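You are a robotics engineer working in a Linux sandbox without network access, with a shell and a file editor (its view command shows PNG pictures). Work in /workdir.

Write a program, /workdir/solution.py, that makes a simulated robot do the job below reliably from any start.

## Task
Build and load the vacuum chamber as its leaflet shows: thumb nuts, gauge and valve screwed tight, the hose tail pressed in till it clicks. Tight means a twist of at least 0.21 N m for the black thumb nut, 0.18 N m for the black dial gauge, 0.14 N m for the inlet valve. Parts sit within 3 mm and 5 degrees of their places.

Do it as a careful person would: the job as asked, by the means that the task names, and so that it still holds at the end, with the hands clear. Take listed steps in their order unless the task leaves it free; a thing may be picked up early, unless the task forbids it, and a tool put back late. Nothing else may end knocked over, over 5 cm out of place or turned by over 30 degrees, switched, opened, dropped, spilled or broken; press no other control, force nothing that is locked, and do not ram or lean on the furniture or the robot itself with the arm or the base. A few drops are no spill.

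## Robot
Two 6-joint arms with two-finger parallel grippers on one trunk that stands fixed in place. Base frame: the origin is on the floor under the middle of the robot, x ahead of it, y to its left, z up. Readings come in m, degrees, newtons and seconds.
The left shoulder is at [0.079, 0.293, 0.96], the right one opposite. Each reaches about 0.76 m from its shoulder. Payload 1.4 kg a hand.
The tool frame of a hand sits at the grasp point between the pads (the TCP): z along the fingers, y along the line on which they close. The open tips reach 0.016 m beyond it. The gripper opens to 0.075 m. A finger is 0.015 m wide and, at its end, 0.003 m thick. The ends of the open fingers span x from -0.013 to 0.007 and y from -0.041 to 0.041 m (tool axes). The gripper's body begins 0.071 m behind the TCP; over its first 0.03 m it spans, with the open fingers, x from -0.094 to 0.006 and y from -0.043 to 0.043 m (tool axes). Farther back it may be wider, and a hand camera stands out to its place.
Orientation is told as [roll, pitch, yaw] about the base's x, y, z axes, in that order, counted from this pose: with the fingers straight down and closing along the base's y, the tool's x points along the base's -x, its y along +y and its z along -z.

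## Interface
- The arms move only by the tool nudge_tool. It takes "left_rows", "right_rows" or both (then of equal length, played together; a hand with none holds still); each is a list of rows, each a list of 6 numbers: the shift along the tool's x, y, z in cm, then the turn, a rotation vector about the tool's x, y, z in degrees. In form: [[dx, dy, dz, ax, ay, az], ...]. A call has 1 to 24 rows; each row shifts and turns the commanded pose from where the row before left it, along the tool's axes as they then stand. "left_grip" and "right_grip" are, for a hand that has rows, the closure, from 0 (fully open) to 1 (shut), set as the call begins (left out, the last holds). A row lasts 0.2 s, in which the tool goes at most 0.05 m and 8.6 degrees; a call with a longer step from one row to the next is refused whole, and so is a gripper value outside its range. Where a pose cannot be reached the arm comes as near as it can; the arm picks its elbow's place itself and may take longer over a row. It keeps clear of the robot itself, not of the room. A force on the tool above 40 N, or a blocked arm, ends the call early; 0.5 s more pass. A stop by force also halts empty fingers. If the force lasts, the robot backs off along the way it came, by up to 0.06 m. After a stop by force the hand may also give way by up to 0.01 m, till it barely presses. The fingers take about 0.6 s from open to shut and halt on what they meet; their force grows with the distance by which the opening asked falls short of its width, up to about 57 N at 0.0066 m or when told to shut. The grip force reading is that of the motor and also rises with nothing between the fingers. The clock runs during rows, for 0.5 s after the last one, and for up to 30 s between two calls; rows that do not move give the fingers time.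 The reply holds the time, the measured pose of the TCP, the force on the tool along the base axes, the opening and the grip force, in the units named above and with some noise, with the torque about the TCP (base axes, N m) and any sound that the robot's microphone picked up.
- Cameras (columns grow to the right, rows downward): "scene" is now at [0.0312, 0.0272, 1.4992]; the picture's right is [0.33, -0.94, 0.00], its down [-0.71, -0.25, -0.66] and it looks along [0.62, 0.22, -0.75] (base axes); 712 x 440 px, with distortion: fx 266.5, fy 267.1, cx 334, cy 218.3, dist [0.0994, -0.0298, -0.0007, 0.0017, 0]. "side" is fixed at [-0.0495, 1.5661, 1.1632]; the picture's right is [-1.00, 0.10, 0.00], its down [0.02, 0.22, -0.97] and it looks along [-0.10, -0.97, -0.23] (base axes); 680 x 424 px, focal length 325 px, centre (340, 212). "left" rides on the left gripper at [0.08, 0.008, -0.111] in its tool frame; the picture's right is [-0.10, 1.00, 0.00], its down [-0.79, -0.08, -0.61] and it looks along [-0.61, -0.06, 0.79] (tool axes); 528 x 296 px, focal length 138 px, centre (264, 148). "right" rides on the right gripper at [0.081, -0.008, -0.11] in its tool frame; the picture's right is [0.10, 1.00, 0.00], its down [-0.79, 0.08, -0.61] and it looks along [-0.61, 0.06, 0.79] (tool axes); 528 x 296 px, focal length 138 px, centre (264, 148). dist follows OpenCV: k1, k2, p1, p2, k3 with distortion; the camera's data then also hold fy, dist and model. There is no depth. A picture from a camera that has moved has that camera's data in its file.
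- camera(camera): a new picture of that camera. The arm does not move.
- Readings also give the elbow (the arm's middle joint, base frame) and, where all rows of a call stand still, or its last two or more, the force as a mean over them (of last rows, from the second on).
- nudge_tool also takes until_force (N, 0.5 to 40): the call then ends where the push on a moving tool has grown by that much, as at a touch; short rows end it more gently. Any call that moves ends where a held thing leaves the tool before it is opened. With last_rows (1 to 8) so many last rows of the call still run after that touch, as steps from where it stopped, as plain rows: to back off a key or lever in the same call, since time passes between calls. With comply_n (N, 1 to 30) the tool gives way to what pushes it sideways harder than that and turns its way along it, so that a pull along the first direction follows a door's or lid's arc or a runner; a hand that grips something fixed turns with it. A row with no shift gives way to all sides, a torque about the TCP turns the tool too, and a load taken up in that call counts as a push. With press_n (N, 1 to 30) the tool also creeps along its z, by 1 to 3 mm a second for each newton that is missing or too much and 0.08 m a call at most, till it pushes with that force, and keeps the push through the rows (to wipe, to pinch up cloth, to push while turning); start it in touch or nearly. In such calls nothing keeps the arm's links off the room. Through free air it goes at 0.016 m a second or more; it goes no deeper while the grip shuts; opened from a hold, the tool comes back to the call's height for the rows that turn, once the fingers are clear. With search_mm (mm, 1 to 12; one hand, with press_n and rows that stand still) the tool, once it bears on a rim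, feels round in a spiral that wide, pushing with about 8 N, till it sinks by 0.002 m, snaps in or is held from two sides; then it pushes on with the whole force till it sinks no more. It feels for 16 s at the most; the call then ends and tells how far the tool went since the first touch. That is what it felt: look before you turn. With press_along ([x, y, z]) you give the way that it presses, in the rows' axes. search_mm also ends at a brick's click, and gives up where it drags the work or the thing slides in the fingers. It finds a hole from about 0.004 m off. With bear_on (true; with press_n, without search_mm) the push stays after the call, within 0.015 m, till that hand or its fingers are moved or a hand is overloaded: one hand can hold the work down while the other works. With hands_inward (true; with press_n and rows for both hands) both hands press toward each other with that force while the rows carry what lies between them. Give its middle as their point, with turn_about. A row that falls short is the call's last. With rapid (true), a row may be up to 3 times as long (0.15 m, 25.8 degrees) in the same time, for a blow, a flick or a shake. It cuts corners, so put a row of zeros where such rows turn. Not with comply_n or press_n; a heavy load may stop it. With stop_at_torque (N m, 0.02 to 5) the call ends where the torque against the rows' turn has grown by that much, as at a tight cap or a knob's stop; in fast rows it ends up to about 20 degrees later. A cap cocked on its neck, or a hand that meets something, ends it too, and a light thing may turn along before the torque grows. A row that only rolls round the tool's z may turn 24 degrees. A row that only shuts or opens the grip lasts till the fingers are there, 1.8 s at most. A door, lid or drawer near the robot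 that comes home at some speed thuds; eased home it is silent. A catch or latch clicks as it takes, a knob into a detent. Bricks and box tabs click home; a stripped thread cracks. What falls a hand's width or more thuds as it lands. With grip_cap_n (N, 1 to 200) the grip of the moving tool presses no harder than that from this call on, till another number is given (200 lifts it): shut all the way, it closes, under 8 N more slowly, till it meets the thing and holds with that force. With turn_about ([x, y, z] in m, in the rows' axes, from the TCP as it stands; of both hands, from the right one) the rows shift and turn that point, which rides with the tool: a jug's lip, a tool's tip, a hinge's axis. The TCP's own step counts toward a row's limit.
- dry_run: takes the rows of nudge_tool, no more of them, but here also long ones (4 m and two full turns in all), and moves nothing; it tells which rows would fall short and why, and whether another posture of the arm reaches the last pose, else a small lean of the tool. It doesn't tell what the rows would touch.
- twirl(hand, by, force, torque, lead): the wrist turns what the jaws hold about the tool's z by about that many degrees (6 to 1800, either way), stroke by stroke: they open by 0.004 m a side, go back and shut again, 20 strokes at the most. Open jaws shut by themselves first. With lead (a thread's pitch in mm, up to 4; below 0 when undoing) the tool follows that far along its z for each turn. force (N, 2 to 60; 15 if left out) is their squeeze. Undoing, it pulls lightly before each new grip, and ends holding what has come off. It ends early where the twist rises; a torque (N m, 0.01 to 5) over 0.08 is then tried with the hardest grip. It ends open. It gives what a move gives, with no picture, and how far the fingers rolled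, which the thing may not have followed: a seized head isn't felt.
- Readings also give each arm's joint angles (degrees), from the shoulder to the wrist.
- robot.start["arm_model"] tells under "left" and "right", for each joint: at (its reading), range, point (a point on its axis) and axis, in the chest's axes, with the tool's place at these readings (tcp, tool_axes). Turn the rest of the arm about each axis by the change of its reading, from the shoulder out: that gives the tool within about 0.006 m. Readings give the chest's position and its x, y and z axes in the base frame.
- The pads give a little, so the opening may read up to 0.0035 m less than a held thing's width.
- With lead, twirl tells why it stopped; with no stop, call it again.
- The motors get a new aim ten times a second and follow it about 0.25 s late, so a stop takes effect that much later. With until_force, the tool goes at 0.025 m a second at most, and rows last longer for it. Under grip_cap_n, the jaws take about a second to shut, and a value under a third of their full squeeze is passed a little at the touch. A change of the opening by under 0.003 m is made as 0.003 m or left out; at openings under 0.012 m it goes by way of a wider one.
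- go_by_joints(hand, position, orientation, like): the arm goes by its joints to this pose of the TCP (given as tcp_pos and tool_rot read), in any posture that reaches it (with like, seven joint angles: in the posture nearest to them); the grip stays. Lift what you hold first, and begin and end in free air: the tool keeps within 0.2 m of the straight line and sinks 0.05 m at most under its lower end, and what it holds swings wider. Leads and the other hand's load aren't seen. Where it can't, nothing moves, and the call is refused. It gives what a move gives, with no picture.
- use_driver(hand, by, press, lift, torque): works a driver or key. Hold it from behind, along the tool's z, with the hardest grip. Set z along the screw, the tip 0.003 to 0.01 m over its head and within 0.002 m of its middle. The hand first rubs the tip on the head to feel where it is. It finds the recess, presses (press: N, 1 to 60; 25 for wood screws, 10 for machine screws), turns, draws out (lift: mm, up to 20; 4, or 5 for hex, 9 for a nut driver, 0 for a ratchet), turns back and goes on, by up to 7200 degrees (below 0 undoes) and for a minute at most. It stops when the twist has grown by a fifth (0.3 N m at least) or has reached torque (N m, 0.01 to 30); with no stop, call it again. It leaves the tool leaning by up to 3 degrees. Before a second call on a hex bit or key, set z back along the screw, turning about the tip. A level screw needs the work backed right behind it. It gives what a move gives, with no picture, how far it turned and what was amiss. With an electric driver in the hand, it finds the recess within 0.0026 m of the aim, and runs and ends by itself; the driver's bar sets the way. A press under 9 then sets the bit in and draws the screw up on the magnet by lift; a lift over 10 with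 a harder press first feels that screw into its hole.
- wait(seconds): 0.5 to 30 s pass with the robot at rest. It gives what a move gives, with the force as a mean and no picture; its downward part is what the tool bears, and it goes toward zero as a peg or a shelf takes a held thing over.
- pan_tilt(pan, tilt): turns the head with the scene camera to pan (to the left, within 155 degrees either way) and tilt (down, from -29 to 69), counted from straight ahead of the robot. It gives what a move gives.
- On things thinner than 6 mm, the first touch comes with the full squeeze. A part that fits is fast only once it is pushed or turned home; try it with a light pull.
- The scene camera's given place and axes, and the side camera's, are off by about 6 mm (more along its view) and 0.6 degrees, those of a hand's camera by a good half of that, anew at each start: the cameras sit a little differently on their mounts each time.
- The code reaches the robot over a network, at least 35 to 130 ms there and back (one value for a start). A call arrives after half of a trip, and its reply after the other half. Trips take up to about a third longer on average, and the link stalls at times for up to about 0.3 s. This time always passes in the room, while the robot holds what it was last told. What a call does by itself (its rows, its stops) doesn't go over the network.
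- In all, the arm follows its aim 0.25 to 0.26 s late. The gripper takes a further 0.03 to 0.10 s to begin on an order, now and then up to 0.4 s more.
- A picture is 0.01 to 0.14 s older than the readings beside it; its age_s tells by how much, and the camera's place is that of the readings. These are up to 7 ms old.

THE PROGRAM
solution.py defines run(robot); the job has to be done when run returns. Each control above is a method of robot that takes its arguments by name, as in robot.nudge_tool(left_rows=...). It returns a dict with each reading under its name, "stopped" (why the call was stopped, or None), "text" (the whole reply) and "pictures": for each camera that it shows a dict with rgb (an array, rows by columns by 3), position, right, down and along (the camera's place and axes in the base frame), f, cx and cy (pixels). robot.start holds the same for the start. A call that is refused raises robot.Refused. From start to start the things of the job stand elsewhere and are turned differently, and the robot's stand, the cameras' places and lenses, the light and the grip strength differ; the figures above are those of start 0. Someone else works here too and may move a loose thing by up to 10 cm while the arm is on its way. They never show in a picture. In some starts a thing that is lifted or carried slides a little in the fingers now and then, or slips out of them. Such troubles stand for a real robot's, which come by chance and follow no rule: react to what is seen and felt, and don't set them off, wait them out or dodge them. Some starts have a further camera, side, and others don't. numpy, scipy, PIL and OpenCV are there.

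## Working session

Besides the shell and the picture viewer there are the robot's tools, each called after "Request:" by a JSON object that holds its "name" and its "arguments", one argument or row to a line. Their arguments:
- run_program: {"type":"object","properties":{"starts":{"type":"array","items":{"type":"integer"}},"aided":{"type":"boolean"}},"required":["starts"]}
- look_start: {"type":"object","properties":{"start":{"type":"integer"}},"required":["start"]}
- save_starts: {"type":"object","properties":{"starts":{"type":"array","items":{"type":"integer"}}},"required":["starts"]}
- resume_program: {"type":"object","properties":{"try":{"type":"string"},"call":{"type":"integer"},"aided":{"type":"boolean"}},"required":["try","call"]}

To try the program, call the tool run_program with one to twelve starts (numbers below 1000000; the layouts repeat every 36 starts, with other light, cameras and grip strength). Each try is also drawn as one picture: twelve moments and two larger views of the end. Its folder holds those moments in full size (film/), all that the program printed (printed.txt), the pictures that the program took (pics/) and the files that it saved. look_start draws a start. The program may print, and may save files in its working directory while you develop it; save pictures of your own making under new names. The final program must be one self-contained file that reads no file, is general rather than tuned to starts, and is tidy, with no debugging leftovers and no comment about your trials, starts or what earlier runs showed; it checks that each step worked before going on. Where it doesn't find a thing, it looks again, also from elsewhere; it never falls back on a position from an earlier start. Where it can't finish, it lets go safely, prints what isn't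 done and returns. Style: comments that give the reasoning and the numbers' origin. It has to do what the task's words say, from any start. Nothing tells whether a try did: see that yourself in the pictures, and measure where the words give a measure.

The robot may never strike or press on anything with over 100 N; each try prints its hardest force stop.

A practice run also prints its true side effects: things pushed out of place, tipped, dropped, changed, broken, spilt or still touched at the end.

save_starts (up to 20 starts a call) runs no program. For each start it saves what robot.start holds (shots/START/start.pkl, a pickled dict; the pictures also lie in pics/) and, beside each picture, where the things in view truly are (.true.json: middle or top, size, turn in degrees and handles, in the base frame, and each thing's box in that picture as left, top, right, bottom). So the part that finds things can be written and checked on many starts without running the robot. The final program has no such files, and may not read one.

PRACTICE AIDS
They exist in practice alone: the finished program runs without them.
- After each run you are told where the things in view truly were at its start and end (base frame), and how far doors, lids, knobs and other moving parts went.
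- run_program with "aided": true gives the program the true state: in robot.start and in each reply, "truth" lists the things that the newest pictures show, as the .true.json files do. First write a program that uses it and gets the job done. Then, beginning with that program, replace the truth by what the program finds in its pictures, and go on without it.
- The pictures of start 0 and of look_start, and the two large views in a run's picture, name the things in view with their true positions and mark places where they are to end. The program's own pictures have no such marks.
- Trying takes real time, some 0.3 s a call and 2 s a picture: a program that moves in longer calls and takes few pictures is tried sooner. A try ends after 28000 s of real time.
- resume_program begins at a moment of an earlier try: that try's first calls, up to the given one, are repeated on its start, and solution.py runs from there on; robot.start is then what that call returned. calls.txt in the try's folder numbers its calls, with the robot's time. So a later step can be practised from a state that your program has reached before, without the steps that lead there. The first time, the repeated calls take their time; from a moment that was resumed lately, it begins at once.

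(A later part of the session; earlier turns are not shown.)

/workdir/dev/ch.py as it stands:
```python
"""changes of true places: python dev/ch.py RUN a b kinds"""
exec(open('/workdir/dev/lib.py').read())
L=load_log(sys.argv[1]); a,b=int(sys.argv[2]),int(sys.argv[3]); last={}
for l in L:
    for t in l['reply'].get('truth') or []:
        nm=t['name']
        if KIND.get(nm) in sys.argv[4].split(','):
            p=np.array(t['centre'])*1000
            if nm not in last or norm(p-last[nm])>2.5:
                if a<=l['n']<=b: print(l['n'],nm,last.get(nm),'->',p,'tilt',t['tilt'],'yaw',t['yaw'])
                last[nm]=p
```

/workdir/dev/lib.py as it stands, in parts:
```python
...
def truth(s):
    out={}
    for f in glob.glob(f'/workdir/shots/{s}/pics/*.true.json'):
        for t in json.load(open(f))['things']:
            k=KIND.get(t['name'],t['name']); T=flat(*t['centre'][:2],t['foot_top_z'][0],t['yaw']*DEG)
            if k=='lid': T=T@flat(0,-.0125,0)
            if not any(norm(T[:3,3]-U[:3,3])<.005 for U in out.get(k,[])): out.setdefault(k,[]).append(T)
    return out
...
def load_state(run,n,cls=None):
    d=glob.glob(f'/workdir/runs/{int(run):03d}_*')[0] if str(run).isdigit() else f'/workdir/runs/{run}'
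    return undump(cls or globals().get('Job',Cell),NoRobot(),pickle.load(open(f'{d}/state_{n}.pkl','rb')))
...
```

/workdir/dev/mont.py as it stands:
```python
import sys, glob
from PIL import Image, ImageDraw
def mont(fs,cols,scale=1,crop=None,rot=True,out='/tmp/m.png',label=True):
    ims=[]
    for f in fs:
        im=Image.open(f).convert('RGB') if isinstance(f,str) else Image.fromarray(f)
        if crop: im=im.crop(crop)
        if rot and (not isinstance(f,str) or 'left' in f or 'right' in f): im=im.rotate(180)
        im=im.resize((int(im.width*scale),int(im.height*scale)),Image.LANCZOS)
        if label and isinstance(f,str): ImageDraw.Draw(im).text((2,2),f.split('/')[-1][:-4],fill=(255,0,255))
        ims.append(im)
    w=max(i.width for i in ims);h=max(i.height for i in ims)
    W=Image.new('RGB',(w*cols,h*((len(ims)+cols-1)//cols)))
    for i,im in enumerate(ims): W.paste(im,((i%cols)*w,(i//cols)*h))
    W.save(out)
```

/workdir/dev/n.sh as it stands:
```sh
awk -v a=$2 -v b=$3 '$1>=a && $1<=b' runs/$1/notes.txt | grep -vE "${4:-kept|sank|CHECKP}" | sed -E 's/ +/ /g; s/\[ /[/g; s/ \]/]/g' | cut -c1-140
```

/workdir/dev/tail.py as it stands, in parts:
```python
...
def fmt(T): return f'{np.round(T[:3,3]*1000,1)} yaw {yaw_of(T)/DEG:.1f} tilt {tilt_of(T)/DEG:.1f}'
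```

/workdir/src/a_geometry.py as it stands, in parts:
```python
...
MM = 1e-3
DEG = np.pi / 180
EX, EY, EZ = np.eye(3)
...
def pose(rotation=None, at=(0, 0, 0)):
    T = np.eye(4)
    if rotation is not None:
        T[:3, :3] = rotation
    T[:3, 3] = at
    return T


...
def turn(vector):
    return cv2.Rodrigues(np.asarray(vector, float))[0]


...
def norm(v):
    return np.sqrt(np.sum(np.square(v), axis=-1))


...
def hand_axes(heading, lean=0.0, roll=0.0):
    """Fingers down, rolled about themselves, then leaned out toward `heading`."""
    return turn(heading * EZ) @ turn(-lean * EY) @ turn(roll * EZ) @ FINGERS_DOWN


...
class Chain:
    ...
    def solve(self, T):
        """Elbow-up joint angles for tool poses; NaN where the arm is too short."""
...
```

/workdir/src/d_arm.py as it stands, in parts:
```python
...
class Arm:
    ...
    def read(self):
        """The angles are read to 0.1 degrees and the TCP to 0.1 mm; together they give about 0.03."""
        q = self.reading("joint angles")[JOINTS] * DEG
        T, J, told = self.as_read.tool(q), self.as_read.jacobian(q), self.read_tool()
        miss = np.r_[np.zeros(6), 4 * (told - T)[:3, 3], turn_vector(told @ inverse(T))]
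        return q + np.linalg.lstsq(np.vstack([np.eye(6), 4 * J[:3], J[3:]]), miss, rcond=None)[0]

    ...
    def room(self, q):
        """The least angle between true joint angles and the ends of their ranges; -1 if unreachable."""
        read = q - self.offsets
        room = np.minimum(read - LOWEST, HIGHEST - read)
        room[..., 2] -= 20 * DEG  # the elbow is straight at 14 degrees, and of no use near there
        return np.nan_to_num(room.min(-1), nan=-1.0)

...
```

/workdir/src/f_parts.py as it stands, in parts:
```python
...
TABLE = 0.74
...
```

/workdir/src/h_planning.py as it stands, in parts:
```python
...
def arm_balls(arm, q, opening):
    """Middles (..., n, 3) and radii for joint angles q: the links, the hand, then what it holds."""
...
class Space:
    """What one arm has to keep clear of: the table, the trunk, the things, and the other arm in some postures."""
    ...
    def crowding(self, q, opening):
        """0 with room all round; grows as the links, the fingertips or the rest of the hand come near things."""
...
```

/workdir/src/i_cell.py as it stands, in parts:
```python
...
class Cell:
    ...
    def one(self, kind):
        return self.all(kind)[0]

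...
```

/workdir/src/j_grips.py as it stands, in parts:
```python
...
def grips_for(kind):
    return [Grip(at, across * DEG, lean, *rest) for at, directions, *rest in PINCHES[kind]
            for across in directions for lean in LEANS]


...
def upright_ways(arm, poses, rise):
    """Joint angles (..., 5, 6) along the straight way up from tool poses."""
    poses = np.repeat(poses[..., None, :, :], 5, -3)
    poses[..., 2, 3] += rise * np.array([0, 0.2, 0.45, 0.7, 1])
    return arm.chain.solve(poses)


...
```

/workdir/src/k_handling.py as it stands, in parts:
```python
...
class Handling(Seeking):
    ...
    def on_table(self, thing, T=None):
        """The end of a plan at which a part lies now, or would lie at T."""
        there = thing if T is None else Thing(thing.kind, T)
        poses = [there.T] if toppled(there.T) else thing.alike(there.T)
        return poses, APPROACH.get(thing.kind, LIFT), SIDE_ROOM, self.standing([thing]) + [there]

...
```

```bash
cd /workdir && cat src/l_arranging.py
```

```text
# ---------------------------------------------------------------------------
# Arranging the table. The arms can circle a screw only within about 0.52 m of their
# shoulders, so the base is drawn near first, and parts in its way are set aside.
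# ---------------------------------------------------------------------------

BASE_RADIUS = 88 * MM
DRAG_ROOM = 5 * MM  # between the open fingers and the base's spigot
BOTHER = {"nut": 1.0, "cradle": 1.0, "sinker": 1.0, "tube": 3.0}  # of setting a part aside; the rest stay put


def segment_distance(points, start, ends):
    """The least level distance of any of the points from each way from `start` to one of `ends`."""
    ways, points = (ends - start)[:, None, :2], (points - start)[:, :2]
    share = np.clip(np.sum(points * ways, -1) / (np.sum(ways * ways, -1) + 1e-12), 0, 1)
    return norm(points - share[..., None] * ways).min(1)


class Arranging(Handling):
    def free_spots(self, thing, arms, reserved):
        """Places on the table for a part, roomy and handy for these arms, best first."""
        size = norm(thing.size) / 2 + 5 * MM if toppled(thing.T) else norm(thing.corners[:, :2]).max()
        nearest = max(self.front + size + 0.01, 0.29)  # any nearer, the hand meets the trunk
        spots = grid(np.arange(nearest, 0.68, 0.01), np.arange(-0.3, self.left_end - size, 0.01), TABLE)
        room = np.min([t.shadow_distance(spots) - 0.2 * t.bounds[1][2]
                       for t in self.standing([thing]) + reserved], 0) - size
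        cost = (0.02 / np.clip(room, 1e-6, 0.05)) ** 2 + norm(spots - thing.T[:3, 3]) / 0.25
        cost += np.max([(np.abs(reach_to(arm, spots) - 0.38) / 0.17) ** 3 for arm in arms], 0)
        return (spot for _, spot in cheapest(spots, np.where(room > 6 * MM, cost, np.inf), 0.04))

    def put_down(self, arm, T):
        way = upright_ways(arm, T @ inverse(arm.in_hand), LIFT)
        self.make_room(arm, way)
        self.go(arm, way[-1], 0.02)
        arm.move(arm.hover(arm.in_hand, T, 8 * MM))
        arm.swing_to(arm.in_hand[:3, 3], T[2, 3] + 3 * MM)
        arm.dip(arm.in_hand[:3, 3], T[2, 3] - 4 * MM)
        self.let_go(arm, shifted(T, (arm.part - T)[:3, 3] * [1, 1, 0]), LIFT + 10 * MM, SIDE_ROOM)

    def lay_by(self, arm):
        """Put the held part down wherever this grip allows."""
        thing, fall = arm.held, 0 if arm.grasp.rough else max(MM - arm.grasp.tip, 0)  # the fingertips may reach under it
        for spot, rest in itertools.product(itertools.islice(self.free_spots(thing, [arm], []), 8), thing.rests()):
            end = thing.laid_out(rest, spot + fall * EZ, every=True), LIFT, SIDE_ROOM, self.standing()
            plan = best_plan([arm], thing, [end], [arm.grasp])
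            if plan.arm:
                self.put_down(arm, plan.poses[0])
                thing.T = lifted(thing.T, -fall)
                return
        raise Failed(f"no free place for the {thing.kind}")

    def set_aside(self, thing, reserved=(), onward=()):
        """Move a loose part to a free place, from where it is easy to take on to the `onward` end.

        A toppled part is righted on the way; failing that, it is laid so that it can be righted next.
        """
        here, moves, rests = self.on_table(thing), [], thing.rests()
        arm = best_plan(self.arms, thing, [here]).arm
        if not arm:
            raise Failed(f"neither hand can take the {thing.kind}")
        arms = [arm] + [best_plan(self.arms, thing, [end]).arm or arm for end in onward]
        own = int(np.argmax([max(rest[2] @ T[2, :3] for T in thing.alike(thing.T)) for rest in rests]))
        rests = rests[own if thing.kind in STEMMED else 0:own + 1]
        for spot in itertools.islice(self.free_spots(thing, arms, list(reserved)), 8):
            for rank, rest in enumerate(rests):
                unfinished = (tilt_of(rest) / (25 * DEG)) ** 2
                if any(cost < unfinished + 3 for cost, _ in moves):
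                    continue
                better = [U for other in rests[:rank] for T in thing.laid_out(other, spot, every=True)
                          for U in (thing.alike(T) if thing.symmetry else [T])]
                ends = [(better, LIFT, SIDE_ROOM, self.standing([thing]))] if better else onward
                for T in thing.laid_out(rest, spot):
                    poses, *there = self.on_table(thing, T)
                    plan = best_plan(self.arms, thing, [here, (thing.alike(T) if thing.symmetry else poses, *there)])
                    if plan.arm:
                        then = best_plan(self.arms, thing, [(poses, *there), *ends]).cost
                        then = then if rest is rests[-1] else min(then, 12)  # a better rest is a gain in any case
                        moves.append((plan.cost + then + unfinished * self.random.uniform(1, 1.2), plan))
            cost, plan = min(moves, key=lambda move: move[0], default=(np.inf, None))
            if cost < np.inf:
                note("ASIDE", thing.kind, plan.arm.side, plan.cost, cost, plan.grip.lean / DEG, fmt(thing.T), fmt(plan.poses[1]))  #dev
                self.take(plan, thing)
                self.put_down(plan.arm, plan.poses[1])
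                return self.locate(thing) if plan.grip.rough else None  # it may have settled otherwise
        raise Failed(f"no free place for the {thing.kind}")

    def in_the_way(self, thing, sites):
        """Whether the base would come too near a thing on its way to each site."""
        start = self.one("base").T[:3, 3]
        gap = segment_distance(apply(thing.T, thing.corners), start, np.vstack([start, sites])) - BASE_RADIUS
        return gap[1:] < min(12 * MM, gap[0] - 1 * MM)

    def sites(self):
        """Places for the base with their costs, the cheapest first."""
        base = self.one("base")
        start = base.T[:3, 3]
        sites = np.vstack([start, grid(np.arange(self.front + 0.095, 0.6, 0.01), np.arange(-0.02, 0.22, 0.01), TABLE)])
        rods = sites[:, None] - start + apply(base.T, np.insert(RODS, 2, 0, axis=1) * MM)
        left, right = (reach_to(arm, rods) for arm in self.arms)
        # One arm has to circle each rod; the right one has to reach the middle with the tray's parts.
        cost = (np.maximum(np.minimum(left, right).max(1) - 0.47, 0) / 0.035) ** 2
        cost += (np.maximum(right.mean(1) - 0.53, 0) / 0.045) ** 2
        drag = 1 + norm(sites - start) / 0.15
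        for thing in self.standing([base]):
            drag[self.in_the_way(thing, sites)] += BOTHER.get(thing.kind, np.inf)
        return cheapest(sites, cost + np.r_[0, drag[1:]], 0.025)

    def base_way(self, site):
        base = self.one("base")
        return [Thing("base", shifted(base.T, share * (site - base.T[:3, 3]))) for share in np.linspace(0, 1, 6)]

    def movable(self):
        """The parts that may be set aside; the nuts last, since they find room anywhere."""
        return sorted((t for t in self.things if t.kind in BOTHER), key=lambda t: (t.kind == "nut", t.T[0, 3]))

    def homeless(self, site):
        """How many parts in the base's way would find no free place."""
        trial, count = copy.copy(self), 0
        trial.things = [copy.copy(thing) for thing in self.things]
        for thing in trial.movable():
            if trial.in_the_way(thing, site):
                spot = next(trial.free_spots(thing, [self.nearer_arm(thing)], self.base_way(site)), None)
                thing.T, count = (thing.T, count + 1) if spot is None else (flat(*spot), count)
        return count

    def clear_way(self, site):
        """Set aside what lies in the base's way, and what would be hard to take once the chamber stands at the site."""
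        base, reserved = self.one("base"), self.base_way(site)
        chamber = Thing("chamber", flat(*site), [Round(86, (0, ROD_TOP))])
        for thing in self.movable():
            now, then = (best_plan(self.arms, thing, [(*self.on_table(thing)[:3], around_it)]).cost
                         for around_it in (self.standing(), self.standing([base]) + [reserved[-1], chamber]))
            if self.in_the_way(thing, site) or (then > now + 3 and list(self.free_spots(thing, self.arms, reserved))):
                self.persist(thing, lambda: self.set_aside(thing, reserved))

    def drag_plan(self, site):
        base = self.one("base")
        way, grips, stages = site - base.T[:3, 3], grips_for("base"), self.base_way(site)
        things = [t for t in self.standing([base]) if not self.in_the_way(t, site)]
        for grip in grips:  # a pull that misses the middle twists the grip
            miss = norm(np.cross(unit(way), base.T[:3, :3] @ grip.T[:3, 3] * [1, 1, 0]))
            grip.cost = (grip.cost + miss / 0.025) * len(stages) / 2
        return best_plan(self.arms, base, [([t.T], APPROACH["base"], DRAG_ROOM, things + [t]) for t in stages], grips)

    def drag_base(self, site):
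        """Slide the base by the wall of its spigot; it is too heavy to lift, and moves at about 15 N."""
        base, plan = self.one("base"), self.drag_plan(site)
        if not plan.arm:
            raise Failed("no way to draw the base near")
        note("DRAG", plan.arm.side, plan.cost, plan.grip.lean / DEG, (site - base.T[:3, 3]) * 1000, base.T[:3, :3] @ plan.grip.T[:3, 3] * 1000)  #dev
        self.reach_for(plan, base, DRAG_ROOM)
        self.close_on(plan.arm, base, plan.grip)
        try:
            self.pull(plan.arm, base, site - base.T[:3, 3])
        finally:
            plan.arm.rest(3)
            plan.arm.grip(plan.grip.width + 2 * DRAG_ROOM)
            plan.arm.rise(APPROACH["base"])
        self.find_again(base, plan.arm, 15 * MM)

    def pull(self, arm, thing, way):
        """Go `way` in short stretches; the force is raised while the hand lags, and eased while it leads."""
        start, in_hand = arm.tool, inverse(arm.tool) @ thing.T
        middle, count = apply(in_hand, 20 * MM * EZ), int(norm(way) / 0.015) + 1
        last, push = np.zeros(6), np.r_[13 * unit(way), 0, 0, 0]
        for k in range(count):
            here, there = (shifted(start, way * share / count) for share in (k, k + 1))
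            arm.follow(arm.timed(arm.line(there, here), 0.004), push=[last, push], at=middle)
            self.set_pose(thing, arm.tool @ in_hand)
            lag, twist = apply(there, middle) - apply(arm.tool, middle), turn_vector(there @ inverse(arm.tool))[2]
            note("    pull", push, lag * 1000, twist / DEG, arm.opening * 1000)  #dev
            last, push = push, push + np.r_[250 * lag[:2], 0, 0, 0, 5 * twist]
            if norm(push[:2]) > 28 or arm.opening < 1 * MM:
                raise Failed(f"the {thing.kind} does not follow the hand")

    def measure_base(self):
        """Fit the base anew from both hands: all that follows is measured against it."""
        base, views = self.one("base"), []
        for arm in self.arms:
            out = unit((base.T[:3, 3] - arm.chain.root) * [1, 1, 0])
            axes = hand_axes(np.arctan2(out[1], out[0]), 35 * DEG)
            q = arm.chain.solve(pose(axes, base.T[:3, 3] - 0.07 * out + 0.21 * EZ))
            if arm.room(q) > 2 * DEG:
                self.make_room(arm, q[None])
                self.go(arm, q)
                views.append(self.look(arm))
        fit = self.fit(views, base, (6, 6, 1, 0.3, 0.3, 3), reaches=(5, 4, 3, 2, 1.5, 1.5))
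        note("BASE", fmt(base.T), fmt(fit.T), fit.match)  #dev
        if fit.match < 0.35:
            raise Missing(base)
        self.set_pose(base, fit.T)
```

```bash
cd /workdir && cat /tmp/b.txt | cut -c1-200 | head -14; sed -n 1,40p dev/dry.py | cut -c1-220; python - <<'E'
exec(open('/workdir/dev/lib.py').read())
np.set_printoptions(precision=0)
for s in sorted(int(x) for x in os.listdir('shots')):
    t=truth(s); out=[]
    for k in ('base','black gasket','red gasket','tube','cradle','sinker','lid','nut'):
        for T in t.get(k,[]):
            r=min(norm(T[:2,3]-[.06,y]) for y in (.3,-.3))
            if r>.665: out.append(f'{k} {r*1000:.0f} {T[:2,3]*1000}')
    print(s,out)
E
```

```text
_start3 439 nut l [-0.8  0.1  0.6 -0.2]
_start6 406 nut r [-2.1 -0.8 -0.1  0.2]
start12 244 nut l [-0.7 -0.7  1.  -0.2]
start20 251 nut r [-0.7 -0.3  0.1  0.2]
mean [-1.06 -0.43  0.4  -0.  ] sd [0.58 0.38 0.43 0.19]
exec(open('/workdir/dev/fake.py').read())
import time
class Dry(Job):
    out=None
    def persist(s,t,a):
        try: a()
        except Failed as e: s.out.append(f'!!{e}')
    def take(s,plan,t): s.cur=t; s.out.append(f'{t.kind[:3]}{plan.arm.side[0].upper()}{plan.cost:.0f}')
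    def put_down(s,arm,T): s.cur.T=T; s.out[-1]='aside-'+s.out[-1]
    def reach_for(s,plan,t,*a): s.out.append(f'drag {plan.arm.side[0]} lean{plan.grip.lean/DEG:.0f} c{plan.cost/3:.1f}')
    def close_on(s,*a): pass
    def pull(s,arm,t,way): t.T=shifted(t.T,way); s.out.append(f'{np.round(t.T[:2,3],2)}')
    def find_again(s,*a): pass
    def measure_base(s): pass
    def install(s,t):
        seat=s.seat_for(t.kind)
        s.persist(t,lambda:s.fetch(t,seat))
        t.T=seat.place; t.fitted=True; t.on_tray=False
        if t.kind in THREADS: k=s.best_crank(t); s.out[-1]+=f'({k.arm.side[0]}{k.span/DEG:.0f})'
for n in ('rest','grip','rise'): setattr(Arm,n,lambda *a,**k:None)
def note(*a): pass
def checkpoint(*a): pass
ims=[]
for s in map(int,sys.argv[2:]):
    c=load_state('fake',s,Dry); c.out=[]; t0=time.time()
    for n in c.all('nut'):
        if c.one('tray').shadow_distance(n.T[:3,3])<.005: n.T=flat(*next(c.free_spots(n,c.arms[:1],[])))
    c.persist(None,c.bring_base_near); ims.append(plan_view(c,str(s)))
    for kind in ORDER:
        t=next(t for t in c.all(kind) if not t.fitted); c.persist(t,lambda:c.install(t))
    print(s,' '.join(c.out),f'{time.time()-t0:.0f}s',flush=True)
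show(ims,4,out=sys.argv[1])
0 []
1 []
2 []
3 []
4 []
5 []
6 []
7 []
8 ['nut 699 [720.  70.]']
9 []
10 []
11 []
12 []
13 ['red gasket 737 [783. 441.]', 'cradle 724 [723.   8.]', 'nut 672 [728. 228.]']
14 []
15 ['red gasket 688 [699. 555.]']
16 []
17 []
18 []
19 []
20 []
21 []
22 ['red gasket 689 [735. 440.]']
23 ['cradle 688 [696.  37.]']
```

View /workdir/runs/039_start13/film.png

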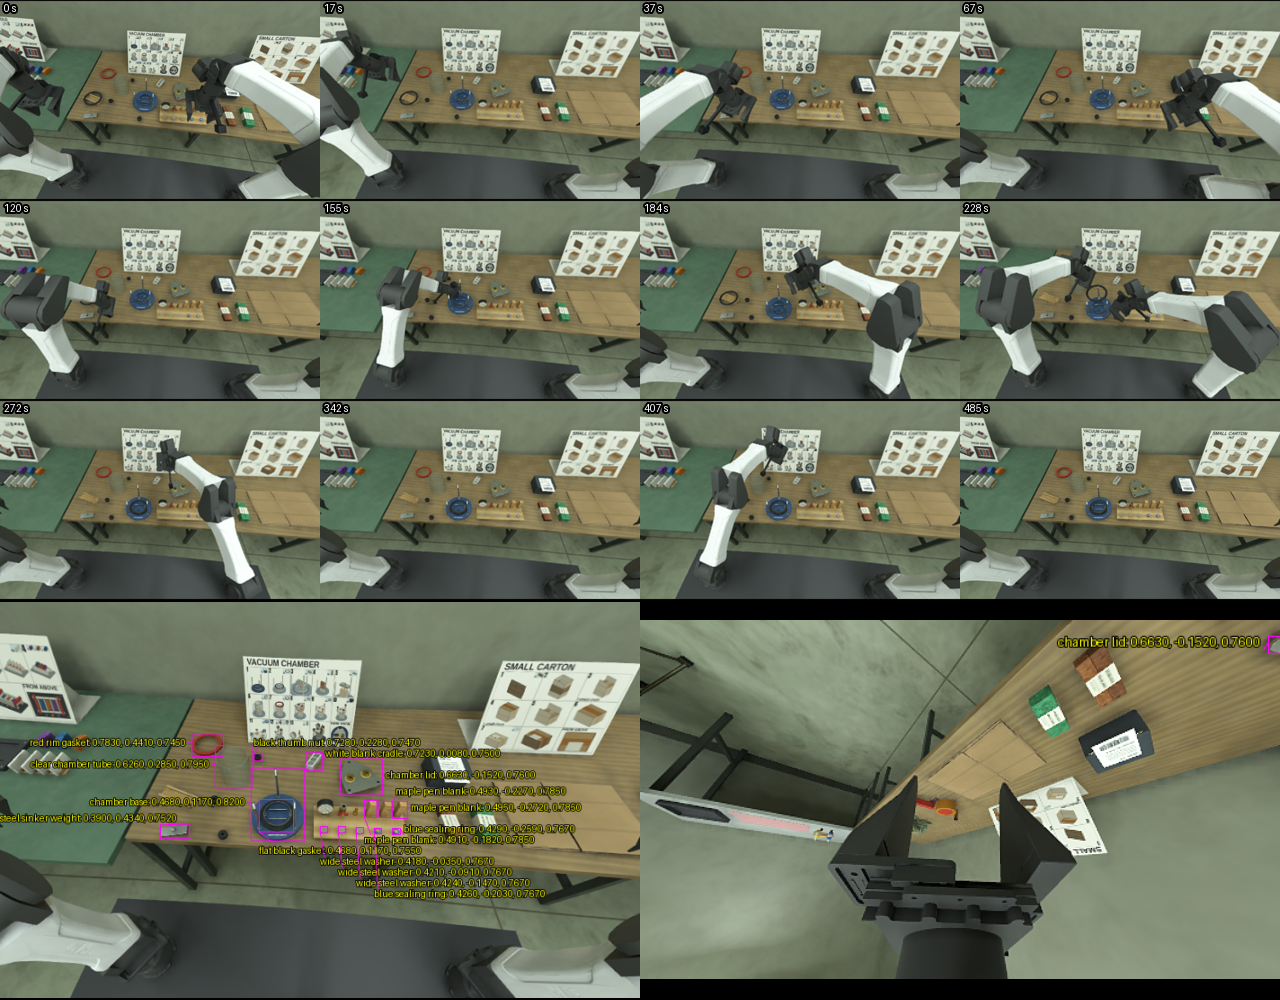

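```bash
cd /workdir && cat src/h_planning.py | sed -n 1,95p; python - <<'E'
exec(open('/workdir/dev/lib.py').read())
c=load_state('039_start13',112); t=c.one('cradle'); print(fmt(t.T))
for x in c.things:
    if not x.solids: print(x.kind,fmt(x.T),x.size)
arm=c.arms[0]; poses,rise,room,things=c.on_table(t)
G=[g for g in grips_for('cradle') if g.width>.02 and g.lean>.7]
for g in G:
  for T in poses:
    q=upright_ways(arm,T@g.T,rise); r=arm.room(q).min()
    if r>-.5:
        print(g.T[:3,3]*1000,round(g.lean/DEG),r/DEG,q[0]/DEG,[(x.kind,round(float(Space(arm,[x]).crowding(q,g.span+2*room).max()),1)) for x in things if Space(arm,[x]).crowding(q,g.span+2*room).max()>2])
E
```

```text
# ---------------------------------------------------------------------------
# Keeping clear. An arm is a cloud of balls (x, y, z, radius); the robot itself keeps
# clear only of its own body.
# ---------------------------------------------------------------------------

def finger_balls():
    """One finger with its pad at y = 0: a wedge, narrow at the tip. Rows: z, back edge's x, thickness."""
    balls = []
    for z, back, thick in ((14, -6, 3), (10.5, -9.5, 3.4), (6, -13.5, 4), (0, -19, 4.8), (-8, -26, 6), (-17, -34, 9),
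                           (-28, -45, 14), (-42, -60, 20), (-57, -94, 26)):
        r = thick / 2
        count = int((FINGER_FRONT - back - thick) / max(1.7 * r, 4)) + 2
        balls += [(x, r, z, r) for x in np.linspace(back + r, FINGER_FRONT - r, count)]
    return np.array(balls)


FINGER_BALLS = finger_balls()


def hand_balls(sign, opening):
    fingers = FINGER_BALLS + [0, opening / MM / 2, 0, 0]
    plate = [(x, y, -80, 14) for x in np.linspace(-82, -6, 5) for y in (-31, -10.5, 10.5, 31)]
    motor = [(-44, 0, z, 31) for z in (-110, -135, -160, -185)] + [(-82, 0, -102, 14)]
    camera = [(x, sign * x / 10, -120, 7) for x in range(-10, 75, 10)] + [(87, 8.5 * sign, -119, 17)]
    return np.vstack([fingers, fingers * [1, -1, 1, 1], plate, motor, camera]) * MM


def arm_balls(arm, q, opening):
    """Middles (..., n, 3) and radii for joint angles q: the links, the hand, then what it holds."""
    T, points, axes = arm.chain.frames(q)
    hand = hand_balls(arm.chain.sign, opening)
    if arm.held:
        hand = np.vstack([hand, np.insert(apply(arm.in_hand, arm.held.corners), 3, 0, axis=1)])
    shoulder, elbow, knuckle, wrist = (points[..., k, :] for k in (1, 2, 3, 4))
    out = arm.chain.sign * axes[..., 4, :]
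    links = [wrist + 0.06 * out, knuckle + 0.04 * out] + [
        a + share * (b - a) for a, b in ((knuckle, elbow), (elbow, shoulder)) for share in (0, 0.2, 0.4, 0.6)]
    middles = np.concatenate([np.stack(links, -2),
                              hand[:, :3] @ np.swapaxes(T[..., :3, :3], -1, -2) + T[..., None, :3, 3]], -2)
    return middles, np.r_[np.full(len(links), 0.045), hand[:, 3]]


LINK_BALLS = 10
TRUNK = [box((-100, 172), (-440, 440), (770, 880)), Round(50, (865, 1600))]  # with the margin that the robot keeps


class Space:
    """What one arm has to keep clear of: the table, the trunk, the things, and the other arm in some postures."""

    def __init__(self, arm, things, other=None, postures=None):
        self.arm, self.things, self.other = arm, list(things) + [Thing("trunk", np.eye(4), TRUNK)], None
        if other:
            middles, radii = arm_balls(other, np.array([other.q] if postures is None else postures), other.opening)
            kept = (radii > 4 * MM) | (np.arange(len(radii)) % 4 == 0)
            self.other = middles[:, kept].reshape(-1, 3), np.tile(radii[kept], len(middles))

    def gaps(self, q, opening, far=0.03):
        """Each ball's gap to the nearest obstacle, up to `far`."""
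        middles, radii = arm_balls(self.arm, q, opening)
        points, radii = middles.reshape(-1, 3), np.broadcast_to(radii, middles.shape[:-1]).ravel()
        gap = np.minimum(points[:, 2] - TABLE - radii, far)
        for thing in self.things:
            reach = apply(thing.T, thing.corners)
            near = np.all((points > reach.min(0) - (far + radii)[:, None])
                          & (points < reach.max(0) + (far + radii)[:, None]), 1)
            if near.any():
                gap[near] = np.minimum(gap[near], thing.distance(points[near], far + radii[near]) - radii[near])
        if self.other:
            near = (((radii > 4 * MM) | (np.arange(len(radii)) % middles.shape[-2] % 4 == 0))
                    & np.all((points > self.other[0].min(0) - 0.15) & (points < self.other[0].max(0) + 0.15), 1))
            # The robot's own guard bends a move that brings the arms within a few centimetres.
            between = (cdist(points[near], self.other[0]) - self.other[1]).min(1) - radii[near] - 0.025
            gap[near] = np.minimum(gap[near], between)
        return gap.reshape(middles.shape[:-1])

    def clearance(self, q, opening):
        return self.gaps(q, opening).min(-1)

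    def crowding(self, q, opening):
        """0 with room all round; grows as the links, the fingertips or the rest of the hand come near things."""
        hand = hand_balls(self.arm.chain.sign, opening)
        back = np.r_[np.full(LINK_BALLS, 0.3), norm(hand[:, [0, 2]] - [0, 0.015])]
        gaps = self.gaps(q, opening)[..., :len(back)]
        share = np.clip(gaps / np.minimum(2 * MM + 0.11 * back, 0.025), 0.01, 1)
        return sum(1 / share[..., (back >= low) & (back < high)].min(-1) - 1
                   for low, high in ((0, 0.02), (0.02, 0.06), (0.06, 0.29), (0.29, 1)))

    def leg(self, a, b):
        count = int(np.abs((b - a) * [0.6, 0.6, 0.5, 0.3, 0.2, 0.15]).sum() / 0.015) + 2
        return np.linspace(a, b, count)

    def route(self, start, goal, opening, margin, least_x):
        """Joint angles from start to goal with `margin` all round; near its ends, with what these have."""
[721.    8.  740.1] yaw 154.5 tilt 0.0
battens [517.9 467.3 740. ] yaw 0.0 tilt 0.0 [0.14 0.14 0.01]
clutter [ 422.4 -148.5  740.8] yaw -87.3 tilt 0.0 [0.43 0.46 0.1 ]
```

```bash
cd /workdir && sed -n '/^class Chain/,$p' src/a_geometry.py; grep -n "def hand_axes" -A6 src/*.py; grep -n "^LOWEST\|^HIGHEST" src/*.py; python - <<'E'
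exec(open('/workdir/dev/lib.py').read())
c=load_state('039_start13',112); arm=c.arms[0]; print(arm.offsets/DEG,arm.chain.root)
for roll in (0,90,-90,180):
  for lean in (30,42,47,52,60,68,76):
    out=[]
    for h in (3,12,30):
      best=(0,0)
      for r in np.arange(.55,.85,.002):
        R=hand_axes(0,lean*DEG)@turn(roll*DEG*EZ); T=pose(R,np.array([.06+r,.3,TABLE+h*MM])-R@[0,0,.015]); q=arm.chain.solve(T)
        if arm.room(q)>0: m,rad=arm_balls(arm,q,0); best=(round(r*1000),round(q[2]/DEG),round((m[:,2]-rad-TABLE)[np.r_[:10,-50:0]].min()*1000))
      out.append(best)
    print(roll,lean,out)
E
```

```text
class Chain:
    def __init__(self, side):
        self.sign = 1 if side == "left" else -1
        self.root = np.array([0.06, 0.3 * self.sign, 0.96])

    def frames(self, q):
        """Tool pose, and a point on each joint's axis with its direction."""
        d, s = np.moveaxis(np.asarray(q) - SQUARE, -1, 0), self.sign
        r1 = about(2, -s * d[0])
        r2, r3, r4 = (r1 @ about(1, d[1:k].sum(0)) for k in (2, 3, 4))
        r5 = r4 @ about(0, s * d[4])
        tool = r5 @ about(2, s * d[5]) @ FINGERS_DOWN
        shoulder = self.root + r1 @ SHOULDER
        elbow = shoulder + r2 @ UPPER_ARM
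        knuckle = elbow + r3 @ FOREARM
        wrist = knuckle + r4 @ WRIST_DROP
        T = np.zeros(d.shape[1:] + (4, 4))
        T[..., :3, :3], T[..., :3, 3], T[..., 3, 3] = tool, wrist + tool @ WRIST_TO_TCP, 1
        points = np.stack([self.root + 0 * wrist, shoulder, elbow, knuckle, wrist, wrist], -2)
        axes = np.stack([-s * r1[..., 2], r1[..., 1], r1[..., 1], r1[..., 1],
                         s * r4[..., 0], s * r5[..., 2]], -2)
        return T, points, axes

    def tool(self, q):
        return self.frames(q)[0]

    def jacobian(self, q, point=(0, 0, 0)):
        """Shift of a point (tool axes) and turn of the tool, per joint angle."""
        T, points, axes = self.frames(q)
        return np.vstack([np.cross(axes, apply(T, point) - points).T, axes.T])

    def solve(self, T):
        """Elbow-up joint angles for tool poses; NaN where the arm is too short."""
        s = self.sign
        wrist = T[..., :3, 3] - T[..., :3, :3] @ WRIST_TO_TCP - self.root
        heading = np.arctan2(wrist[..., 1], wrist[..., 0])
        M = about(2, -heading) @ T[..., :3, :3] @ FINGERS_DOWN
        pitch = np.arctan2(M[..., 0, 2], M[..., 2, 2])
        out = norm(wrist[..., :2]) - SHOULDER[0] - WRIST_DROP[2] * np.sin(pitch)
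        up = wrist[..., 2] - WRIST_DROP[2] * np.cos(pitch)
        a, b, c = UPPER_ARM[2], norm(FOREARM), np.hypot(out, up)
        with np.errstate(invalid="ignore"):
            q2 = np.arctan2(out, up) - np.arccos((a * a + c * c - b * b) / (2 * a * c))
            q3 = np.arccos((c * c - a * a - b * b) / (2 * a * b)) - np.arctan2(FOREARM[0], FOREARM[2])
        return SQUARE + np.stack([-s * heading, q2, q3, pitch - q2 - q3,
                                  -s * np.arcsin(np.clip(M[..., 1, 2], -1, 1)),
                                  s * np.arctan2(M[..., 1, 0], M[..., 1, 1])], -1)

    def loads(self, q):
        """Torque of the arm's weight on its joints: 11 N of the hand, 8 N at the knuckle and 12 N at the elbow."""
        T, points, axes = self.frames(q)
        hand = T[..., None, :3, 3] + T[..., None, :3, :3] @ np.array([-0.028, 0, -0.125])
        return sum(np.sum(axes * np.cross(at - points, -weight * EZ), -1) * (np.arange(6) < bearers)
                   for at, weight, bearers in ((hand, 11, 6), (points[..., 3:4, :], 8, 3), (points[..., 2:3, :], 12, 2)))
src/a_geometry.py:99:def hand_axes(heading, lean=0.0, roll=0.0):
src/a_geometry.py-100-    """Fingers down, rolled about themselves, then leaned out toward `heading`."""
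src/a_geometry.py-101-    return turn(heading * EZ) @ turn(-lean * EY) @ turn(roll * EZ) @ FINGERS_DOWN
src/a_geometry.py-102-
src/a_geometry.py-103-
src/a_geometry.py-104-# ---------------------------------------------------------------------------
src/a_geometry.py-105-# Kinematics. The lengths are those of robot.start["arm_model"], turned to the
src/a_geometry.py:111:LOWEST = np.array([-148, -88, 2, -88, 2, -118]) * DEG
src/a_geometry.py:112:HIGHEST = np.array([173, 118, 175, 88, 178, 118]) * DEG
[-0.48  0.32 -0.27 -3.32 -1.29  1.37] [0.04 0.3  0.97]
0 30 [(606, 25, 25), (606, 24, 34), (604, 26, 52)]
0 42 [(656, 23, 21), (656, 23, 30), (654, 26, 48)]
0 47 [(674, 24, 14), (674, 24, 23), (674, 24, 41)]
0 52 [(690, 25, 0), (690, 26, 9), (692, 22, 27)]
0 60 [(714, 22, -22), (714, 25, -13), (716, 23, 5)]
0 68 [(730, 25, -44), (732, 24, -35), (734, 24, -17)]
0 76 [(740, 26, -66), (742, 26, -57), (746, 25, -39)]
90 30 [(642, 26, 24), (642, 26, 33), (642, 25, 51)]
90 42 [(686, 22, 19), (686, 23, 28), (686, 25, 46)]
90 47 [(700, 24, 17), (700, 26, 26), (702, 23, 44)]
90 52 [(712, 25, 15), (714, 23, 24), (716, 22, 42)]
90 60 [(728, 24, 10), (730, 23, 19), (732, 24, 37)]
90 68 [(736, 25, -4), (738, 25, 5), (742, 25, 23)]
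90 76 [(738, 23, -18), (740, 25, -9), (746, 23, 9)]
-90 30 [(644, 22, 28), (644, 22, 37), (642, 26, 55)]
-90 42 [(686, 23, 25), (686, 24, 34), (686, 25, 52)]
-90 47 [(700, 25, 24), (700, 26, 33), (702, 24, 51)]
-90 52 [(712, 26, 22), (714, 24, 31), (716, 23, 49)]
-90 60 [(728, 24, 10), (730, 23, 19), (732, 25, 37)]
-90 68 [(736, 26, -4), (738, 26, 5), (742, 26, 23)]
-90 76 [(738, 24, -18), (740, 26, -9), (746, 24, 9)]
180 30 [(0, 0), (0, 0), (0, 0)]
180 42 [(0, 0), (0, 0), (0, 0)]
180 47 [(0, 0), (0, 0), (0, 0)]
180 52 [(0, 0), (0, 0), (0, 0)]
180 60 [(0, 0), (0, 0), (0, 0)]
180 68 [(0, 0), (0, 0), (0, 0)]
180 76 [(0, 0), (0, 0), (0, 0)]
```

```bash
cd /workdir && sed -n 104,120p src/a_geometry.py; grep -n "root" src/e_calibration.py src/i_cell.py; python - <<'E'
exec(open('/workdir/dev/lib.py').read())
np.set_printoptions(precision=1)
for d in sorted(glob.glob('runs/03[89]_*')):
    n=sorted(int(f.split('_')[-1][:-4]) for f in glob.glob(d+'/state_*.pkl'))[0]; c=load_state(d[5:],n)
    print(d[5:],*[(a.chain.root-a.as_read.root)*1000 for a in c.arms],*[a.offsets/DEG for a in c.arms])
E
```

```text
# ---------------------------------------------------------------------------
# Kinematics. The lengths are those of robot.start["arm_model"], turned to the
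# posture with the upper arm upright, the forearm level and the fingers down.
# ---------------------------------------------------------------------------

JOINTS = [0, 1, 3, 4, 5, 6]  # the third of the seven angles read is a dummy
SQUARE = np.array([0, 0, 90, 90, 90, 0]) * DEG
LOWEST = np.array([-148, -88, 2, -88, 2, -118]) * DEG
HIGHEST = np.array([173, 118, 175, 88, 178, 118]) * DEG
SHOULDER = np.array([0.020, 0, 0])
UPPER_ARM = np.array([0, 0, 0.264])
FOREARM = np.array([0.245, 0, 0.060])
WRIST_DROP = np.array([0, 0, -0.074])
WRIST_TO_TCP = np.array([0.044, 0, 0.1663])  # tool axes


def about(axis, angle):
src/e_calibration.py:74:    The unknowns are, per arm, 6 offsets, 6 mount errors and the shift of its root; 6 for the scene camera;
src/e_calibration.py:83:        joints, root = np.array([0.5, 0.5, 0.4, 2.5, 1.5, 2.5]) * DEG, np.array([1.5, 2.5, 4]) * MM
src/e_calibration.py:84:        self.spread = np.concatenate([joints, mount, root] * 2 + [2 * mount]
src/e_calibration.py:105:            arm.offsets, mount, root = np.split(x[15 * k:15 * k + 15], (6, 12))
src/e_calibration.py:107:            # The fingertips are only millimetres off: the root's place makes up for the wrist's pitch.
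src/e_calibration.py:108:            arm.chain.root = arm.as_read.root + root + 0.29 * arm.offsets[3] * EX
038_start11 [-4.   4.3  3.1] [11.9 -4.3  3.5] [-0.6  0.3 -0.2 -0.8 -1.7  2.8] [-0.7  0.7  0.   2.4 -2.6  2.6]
038_start12 [14.   1.1  2. ] [12.3 -1.1  3.1] [-0.1  0.4  0.1  2.8 -0.3  2.6] [-0.   0.3 -0.   2.4  0.6  0.3]
038_start14 [21.2  0.1  2.5] [14.7 -0.2  3.3] [-0.1  0.4  0.2  4.3  0.5 -0.1] [-0.2  0.6  0.1  3.   0.4 -0.7]
038_start16 [-12.4   1.1   3.2] [10.  -0.8  0.7] [ 0.   0.2 -0.2 -2.4  0.2  3. ] [ 0.   0.2  0.   2.  -0.2 -1. ]
038_start2 [-3.9  0.7  5.7] [ 2.1 -0.1  6.1] [-0.1  0.4 -0.3 -0.8 -0.2  2.6] [ 0.2  0.5 -0.1  0.5  1.1 -0.4]
038_start4 [-3.7 -0.5  4.9] [19.5  1.1  0.2] [ 0.2  0.4 -0.2 -0.7  1.9  0.1] [0.2 0.3 0.2 3.9 1.  1.7]
038_start9 [ 9.8 -1.5  2.2] [-17.1   1.4   3. ] [0.4 0.2 0.2 2.1 1.2 0.3] [ 0.1  0.1 -0.4 -3.5  1.3 -0.5]
039_start13 [-16.8   1.6   5.2] [-2.5 -2.7  3.3] [-0.5  0.3 -0.3 -3.3 -1.3  1.4] [-0.4  0.1 -0.  -0.4 -1.2 -0.9]
039_start14 [21.4 -0.2  2.1] [15.1  0.   3.1] [-0.2  0.4  0.2  4.3  0.5 -0.1] [-0.2  0.5  0.1  3.   0.4 -0.7]
039_start16 [-12.3   1.2   3.7] [10.2 -0.8  0.6] [ 0.   0.2 -0.2 -2.4  0.2  3.1] [-0.   0.2  0.   2.  -0.2 -1. ]
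039_start18 [-16.9   0.6   4.8] [ 2.1 -0.8  0.5] [ 0.1  0.2 -0.2 -3.3  1.3  0.9] [-0.3  0.2 -0.1  0.4 -2.  -2.4]
039_start19 [1.3 1.3 4.5] [24.2 -1.4  1.4] [-0.2  0.4 -0.2  0.3  0.3  0.1] [-0.2  0.5  0.3  4.9 -1.   0.3]
039_start20 [20.9 -0.8  1. ] [5.3 0.6 4.3] [0.1 0.5 0.1 4.1 0.1 0.2] [ 0.2  0.6 -0.   1.2  1.3 -1.6]
039_start4 [-3.8 -0.2  4.7] [19.5  0.9  0.1] [ 0.3  0.4 -0.2 -0.7  1.9  0.1] [0.2 0.3 0.2 3.9 1.  1.7]
```

```bash
cd /workdir && bash dev/n.sh 039_start19 70 100 "kept|sank|anchor|target|CHECKP|held|miss|watch" | cut -c1-150 | tail -12; echo; bash dev/n.sh 039_start19 325 365 "kept|anchor|target|CHECKP|held|miss|watch" | cut -c1-150; python dev/ch.py 039_start19 300 365 tube | head; echo;  bash dev/n.sh 039_start16 36 60 "kept|sank|anchor|target|CHECKP|held|miss|watch|candidate [^n]" | cut -c1-150;  python dev/ch.py 039_start16 0 60 nut | head -3
```

```text
 70 pull [-13.36 -6.62 -0.02 0. 0. -0.1] [2.39 0.73 -1.46] -0.01 3.10
 71 pull [-12.77 -6.44 -0.02 0. 0. -0.1] [2.91 2.12 -2.19] 0.52 3.10
 72 pull [-12.04 -5.91 -0.02 0. 0. -0.05] [0.34 1.26 -2.52] 0.43 2.90
 73 pull [-11.96 -5.6 -0.02 0. 0. -0.02] [-1.26 0.47 -2.49] -0.08 2.90
 77 sight base [1.19 -2.89 -1.62] -0.31 0.41 0.70
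 83 BASE [461.8 -23.4 740.2] yaw -88.9 tilt 0.0 [465. -16.8 739.9] yaw -85.8 tilt 1.3 0.30
 83 FAILED the base is not where it was
 90 inspected base [461.79 -23.38 740.] 0.99 [466.5 -13. 743.7] yaw -85.0 tilt 0.8
 90 SITE [0.46 -0.02 0.74]
 98 BASE [466.5 -13. 740.2] yaw -85.0 tilt 0.0 [466.6 -13.5 743.1] yaw -85.1 tilt 0.2 0.74
 98 PLAN black gasket left 1.60 30.00 11.30
 100 sight black gasket [0.44 1.32 0.71] -0.00 0.92 0.79

 329 under 6.43 at [0.19 -0.23 -0.06] [-1.45 0.48]
 330 down [0.91 0.48 -1.95] [0.06 0.07 0.07]
 335 SITS sinker [1.34 -0.08 -0.48] [0.32 -1.4 -0.99] 0.79 0.93
 335 PLAN tube left 1.10 36.00 5.20
 337 sight tube [-1.14 -1.27 1.37] -0.00 0.68 0.92
 339 sight tube [0.58 2.37 1.5] 0.00 0.63 0.95
 342 sank -11.63 1.34 0.64
 343 sank -1.34 1.34 0.64
 344 sank -1.34 1.19 0.64
 345 sank -1.19 -8.44 0.64
 345 at grasp [-1.78 -0.28 -8.44] [1.24 0.64 0.59]
 345 FAILED the fingers do not get round the tube
 354 inspected tube [668.08 232.78 740.] 0.87 [666.9 232.4 742.2] yaw 0.0 tilt 0.2
 354 PLAN tube left 1.09 36.00 5.20
 356 sight tube [0.49 -1.58 1.43] 0.02 0.70 0.91
 358 sight tube [0.62 1.25 1.51] 0.00 0.64 0.95
 360 sank -9.51 1.01 0.63
 360 at grasp [0.34 0.11 1.01] [0.35 -0.14 0.4]
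 361 opening 5.50 51.4
362 clear chamber tube [667. 228. 795.] -> [668. 228. 822.] tilt 1 yaw 105.0
364 clear chamber tube [668. 228. 822.] -> [465. -17. 968.] tilt 0 yaw 60.0

 36 candidate nut [500.89 -62.65 734.1] 0.85 0.98
 36 candidate nut [331.16 -37.02 736.23] 0.84 0.97
 36 candidate nut [303.13 127.44 736.38] 0.84 0.99
 36 SITE [0.4 0.06 0.74]
 36 ASIDE nut right 0.43 0.72 18.00 [305. 127.1 740.2] yaw 0.0 tilt 0.0 [490. -300. 740.] yaw 60.0 tilt 0.0
 39 sight nut [22.7 4.47 -0.1] -5.00 0.02 0.71
 39 FAILED the nut is not where it was
 50 inspected nut [305. 127.1 740.] 0.00 [319. 107.6 753.5] yaw 165.8 tilt 90.0
 53 sightings [(np.float64(-0.49), array([366., 96., 740.])), (np.float64(-0.07), array([303., 132., 740.])), (np.float64(-0.05), array([339
 58 inspected nut [366. 96. 740.] 0.89 [362.9 93.8 740.9] yaw 0.0 tilt 0.6
 58 ASIDE nut left 0.49 0.77 18.00 [362.9 93.8 740.2] yaw 0.0 tilt 0.0 [450. 320. 740.] yaw 70.0 tilt 0.0
 60 sight nut [0.55 1.17 0.25] 0.00 0.96 0.83
0 black thumb nut None -> [503. -63. 747.] tilt 0 yaw 6.0
```

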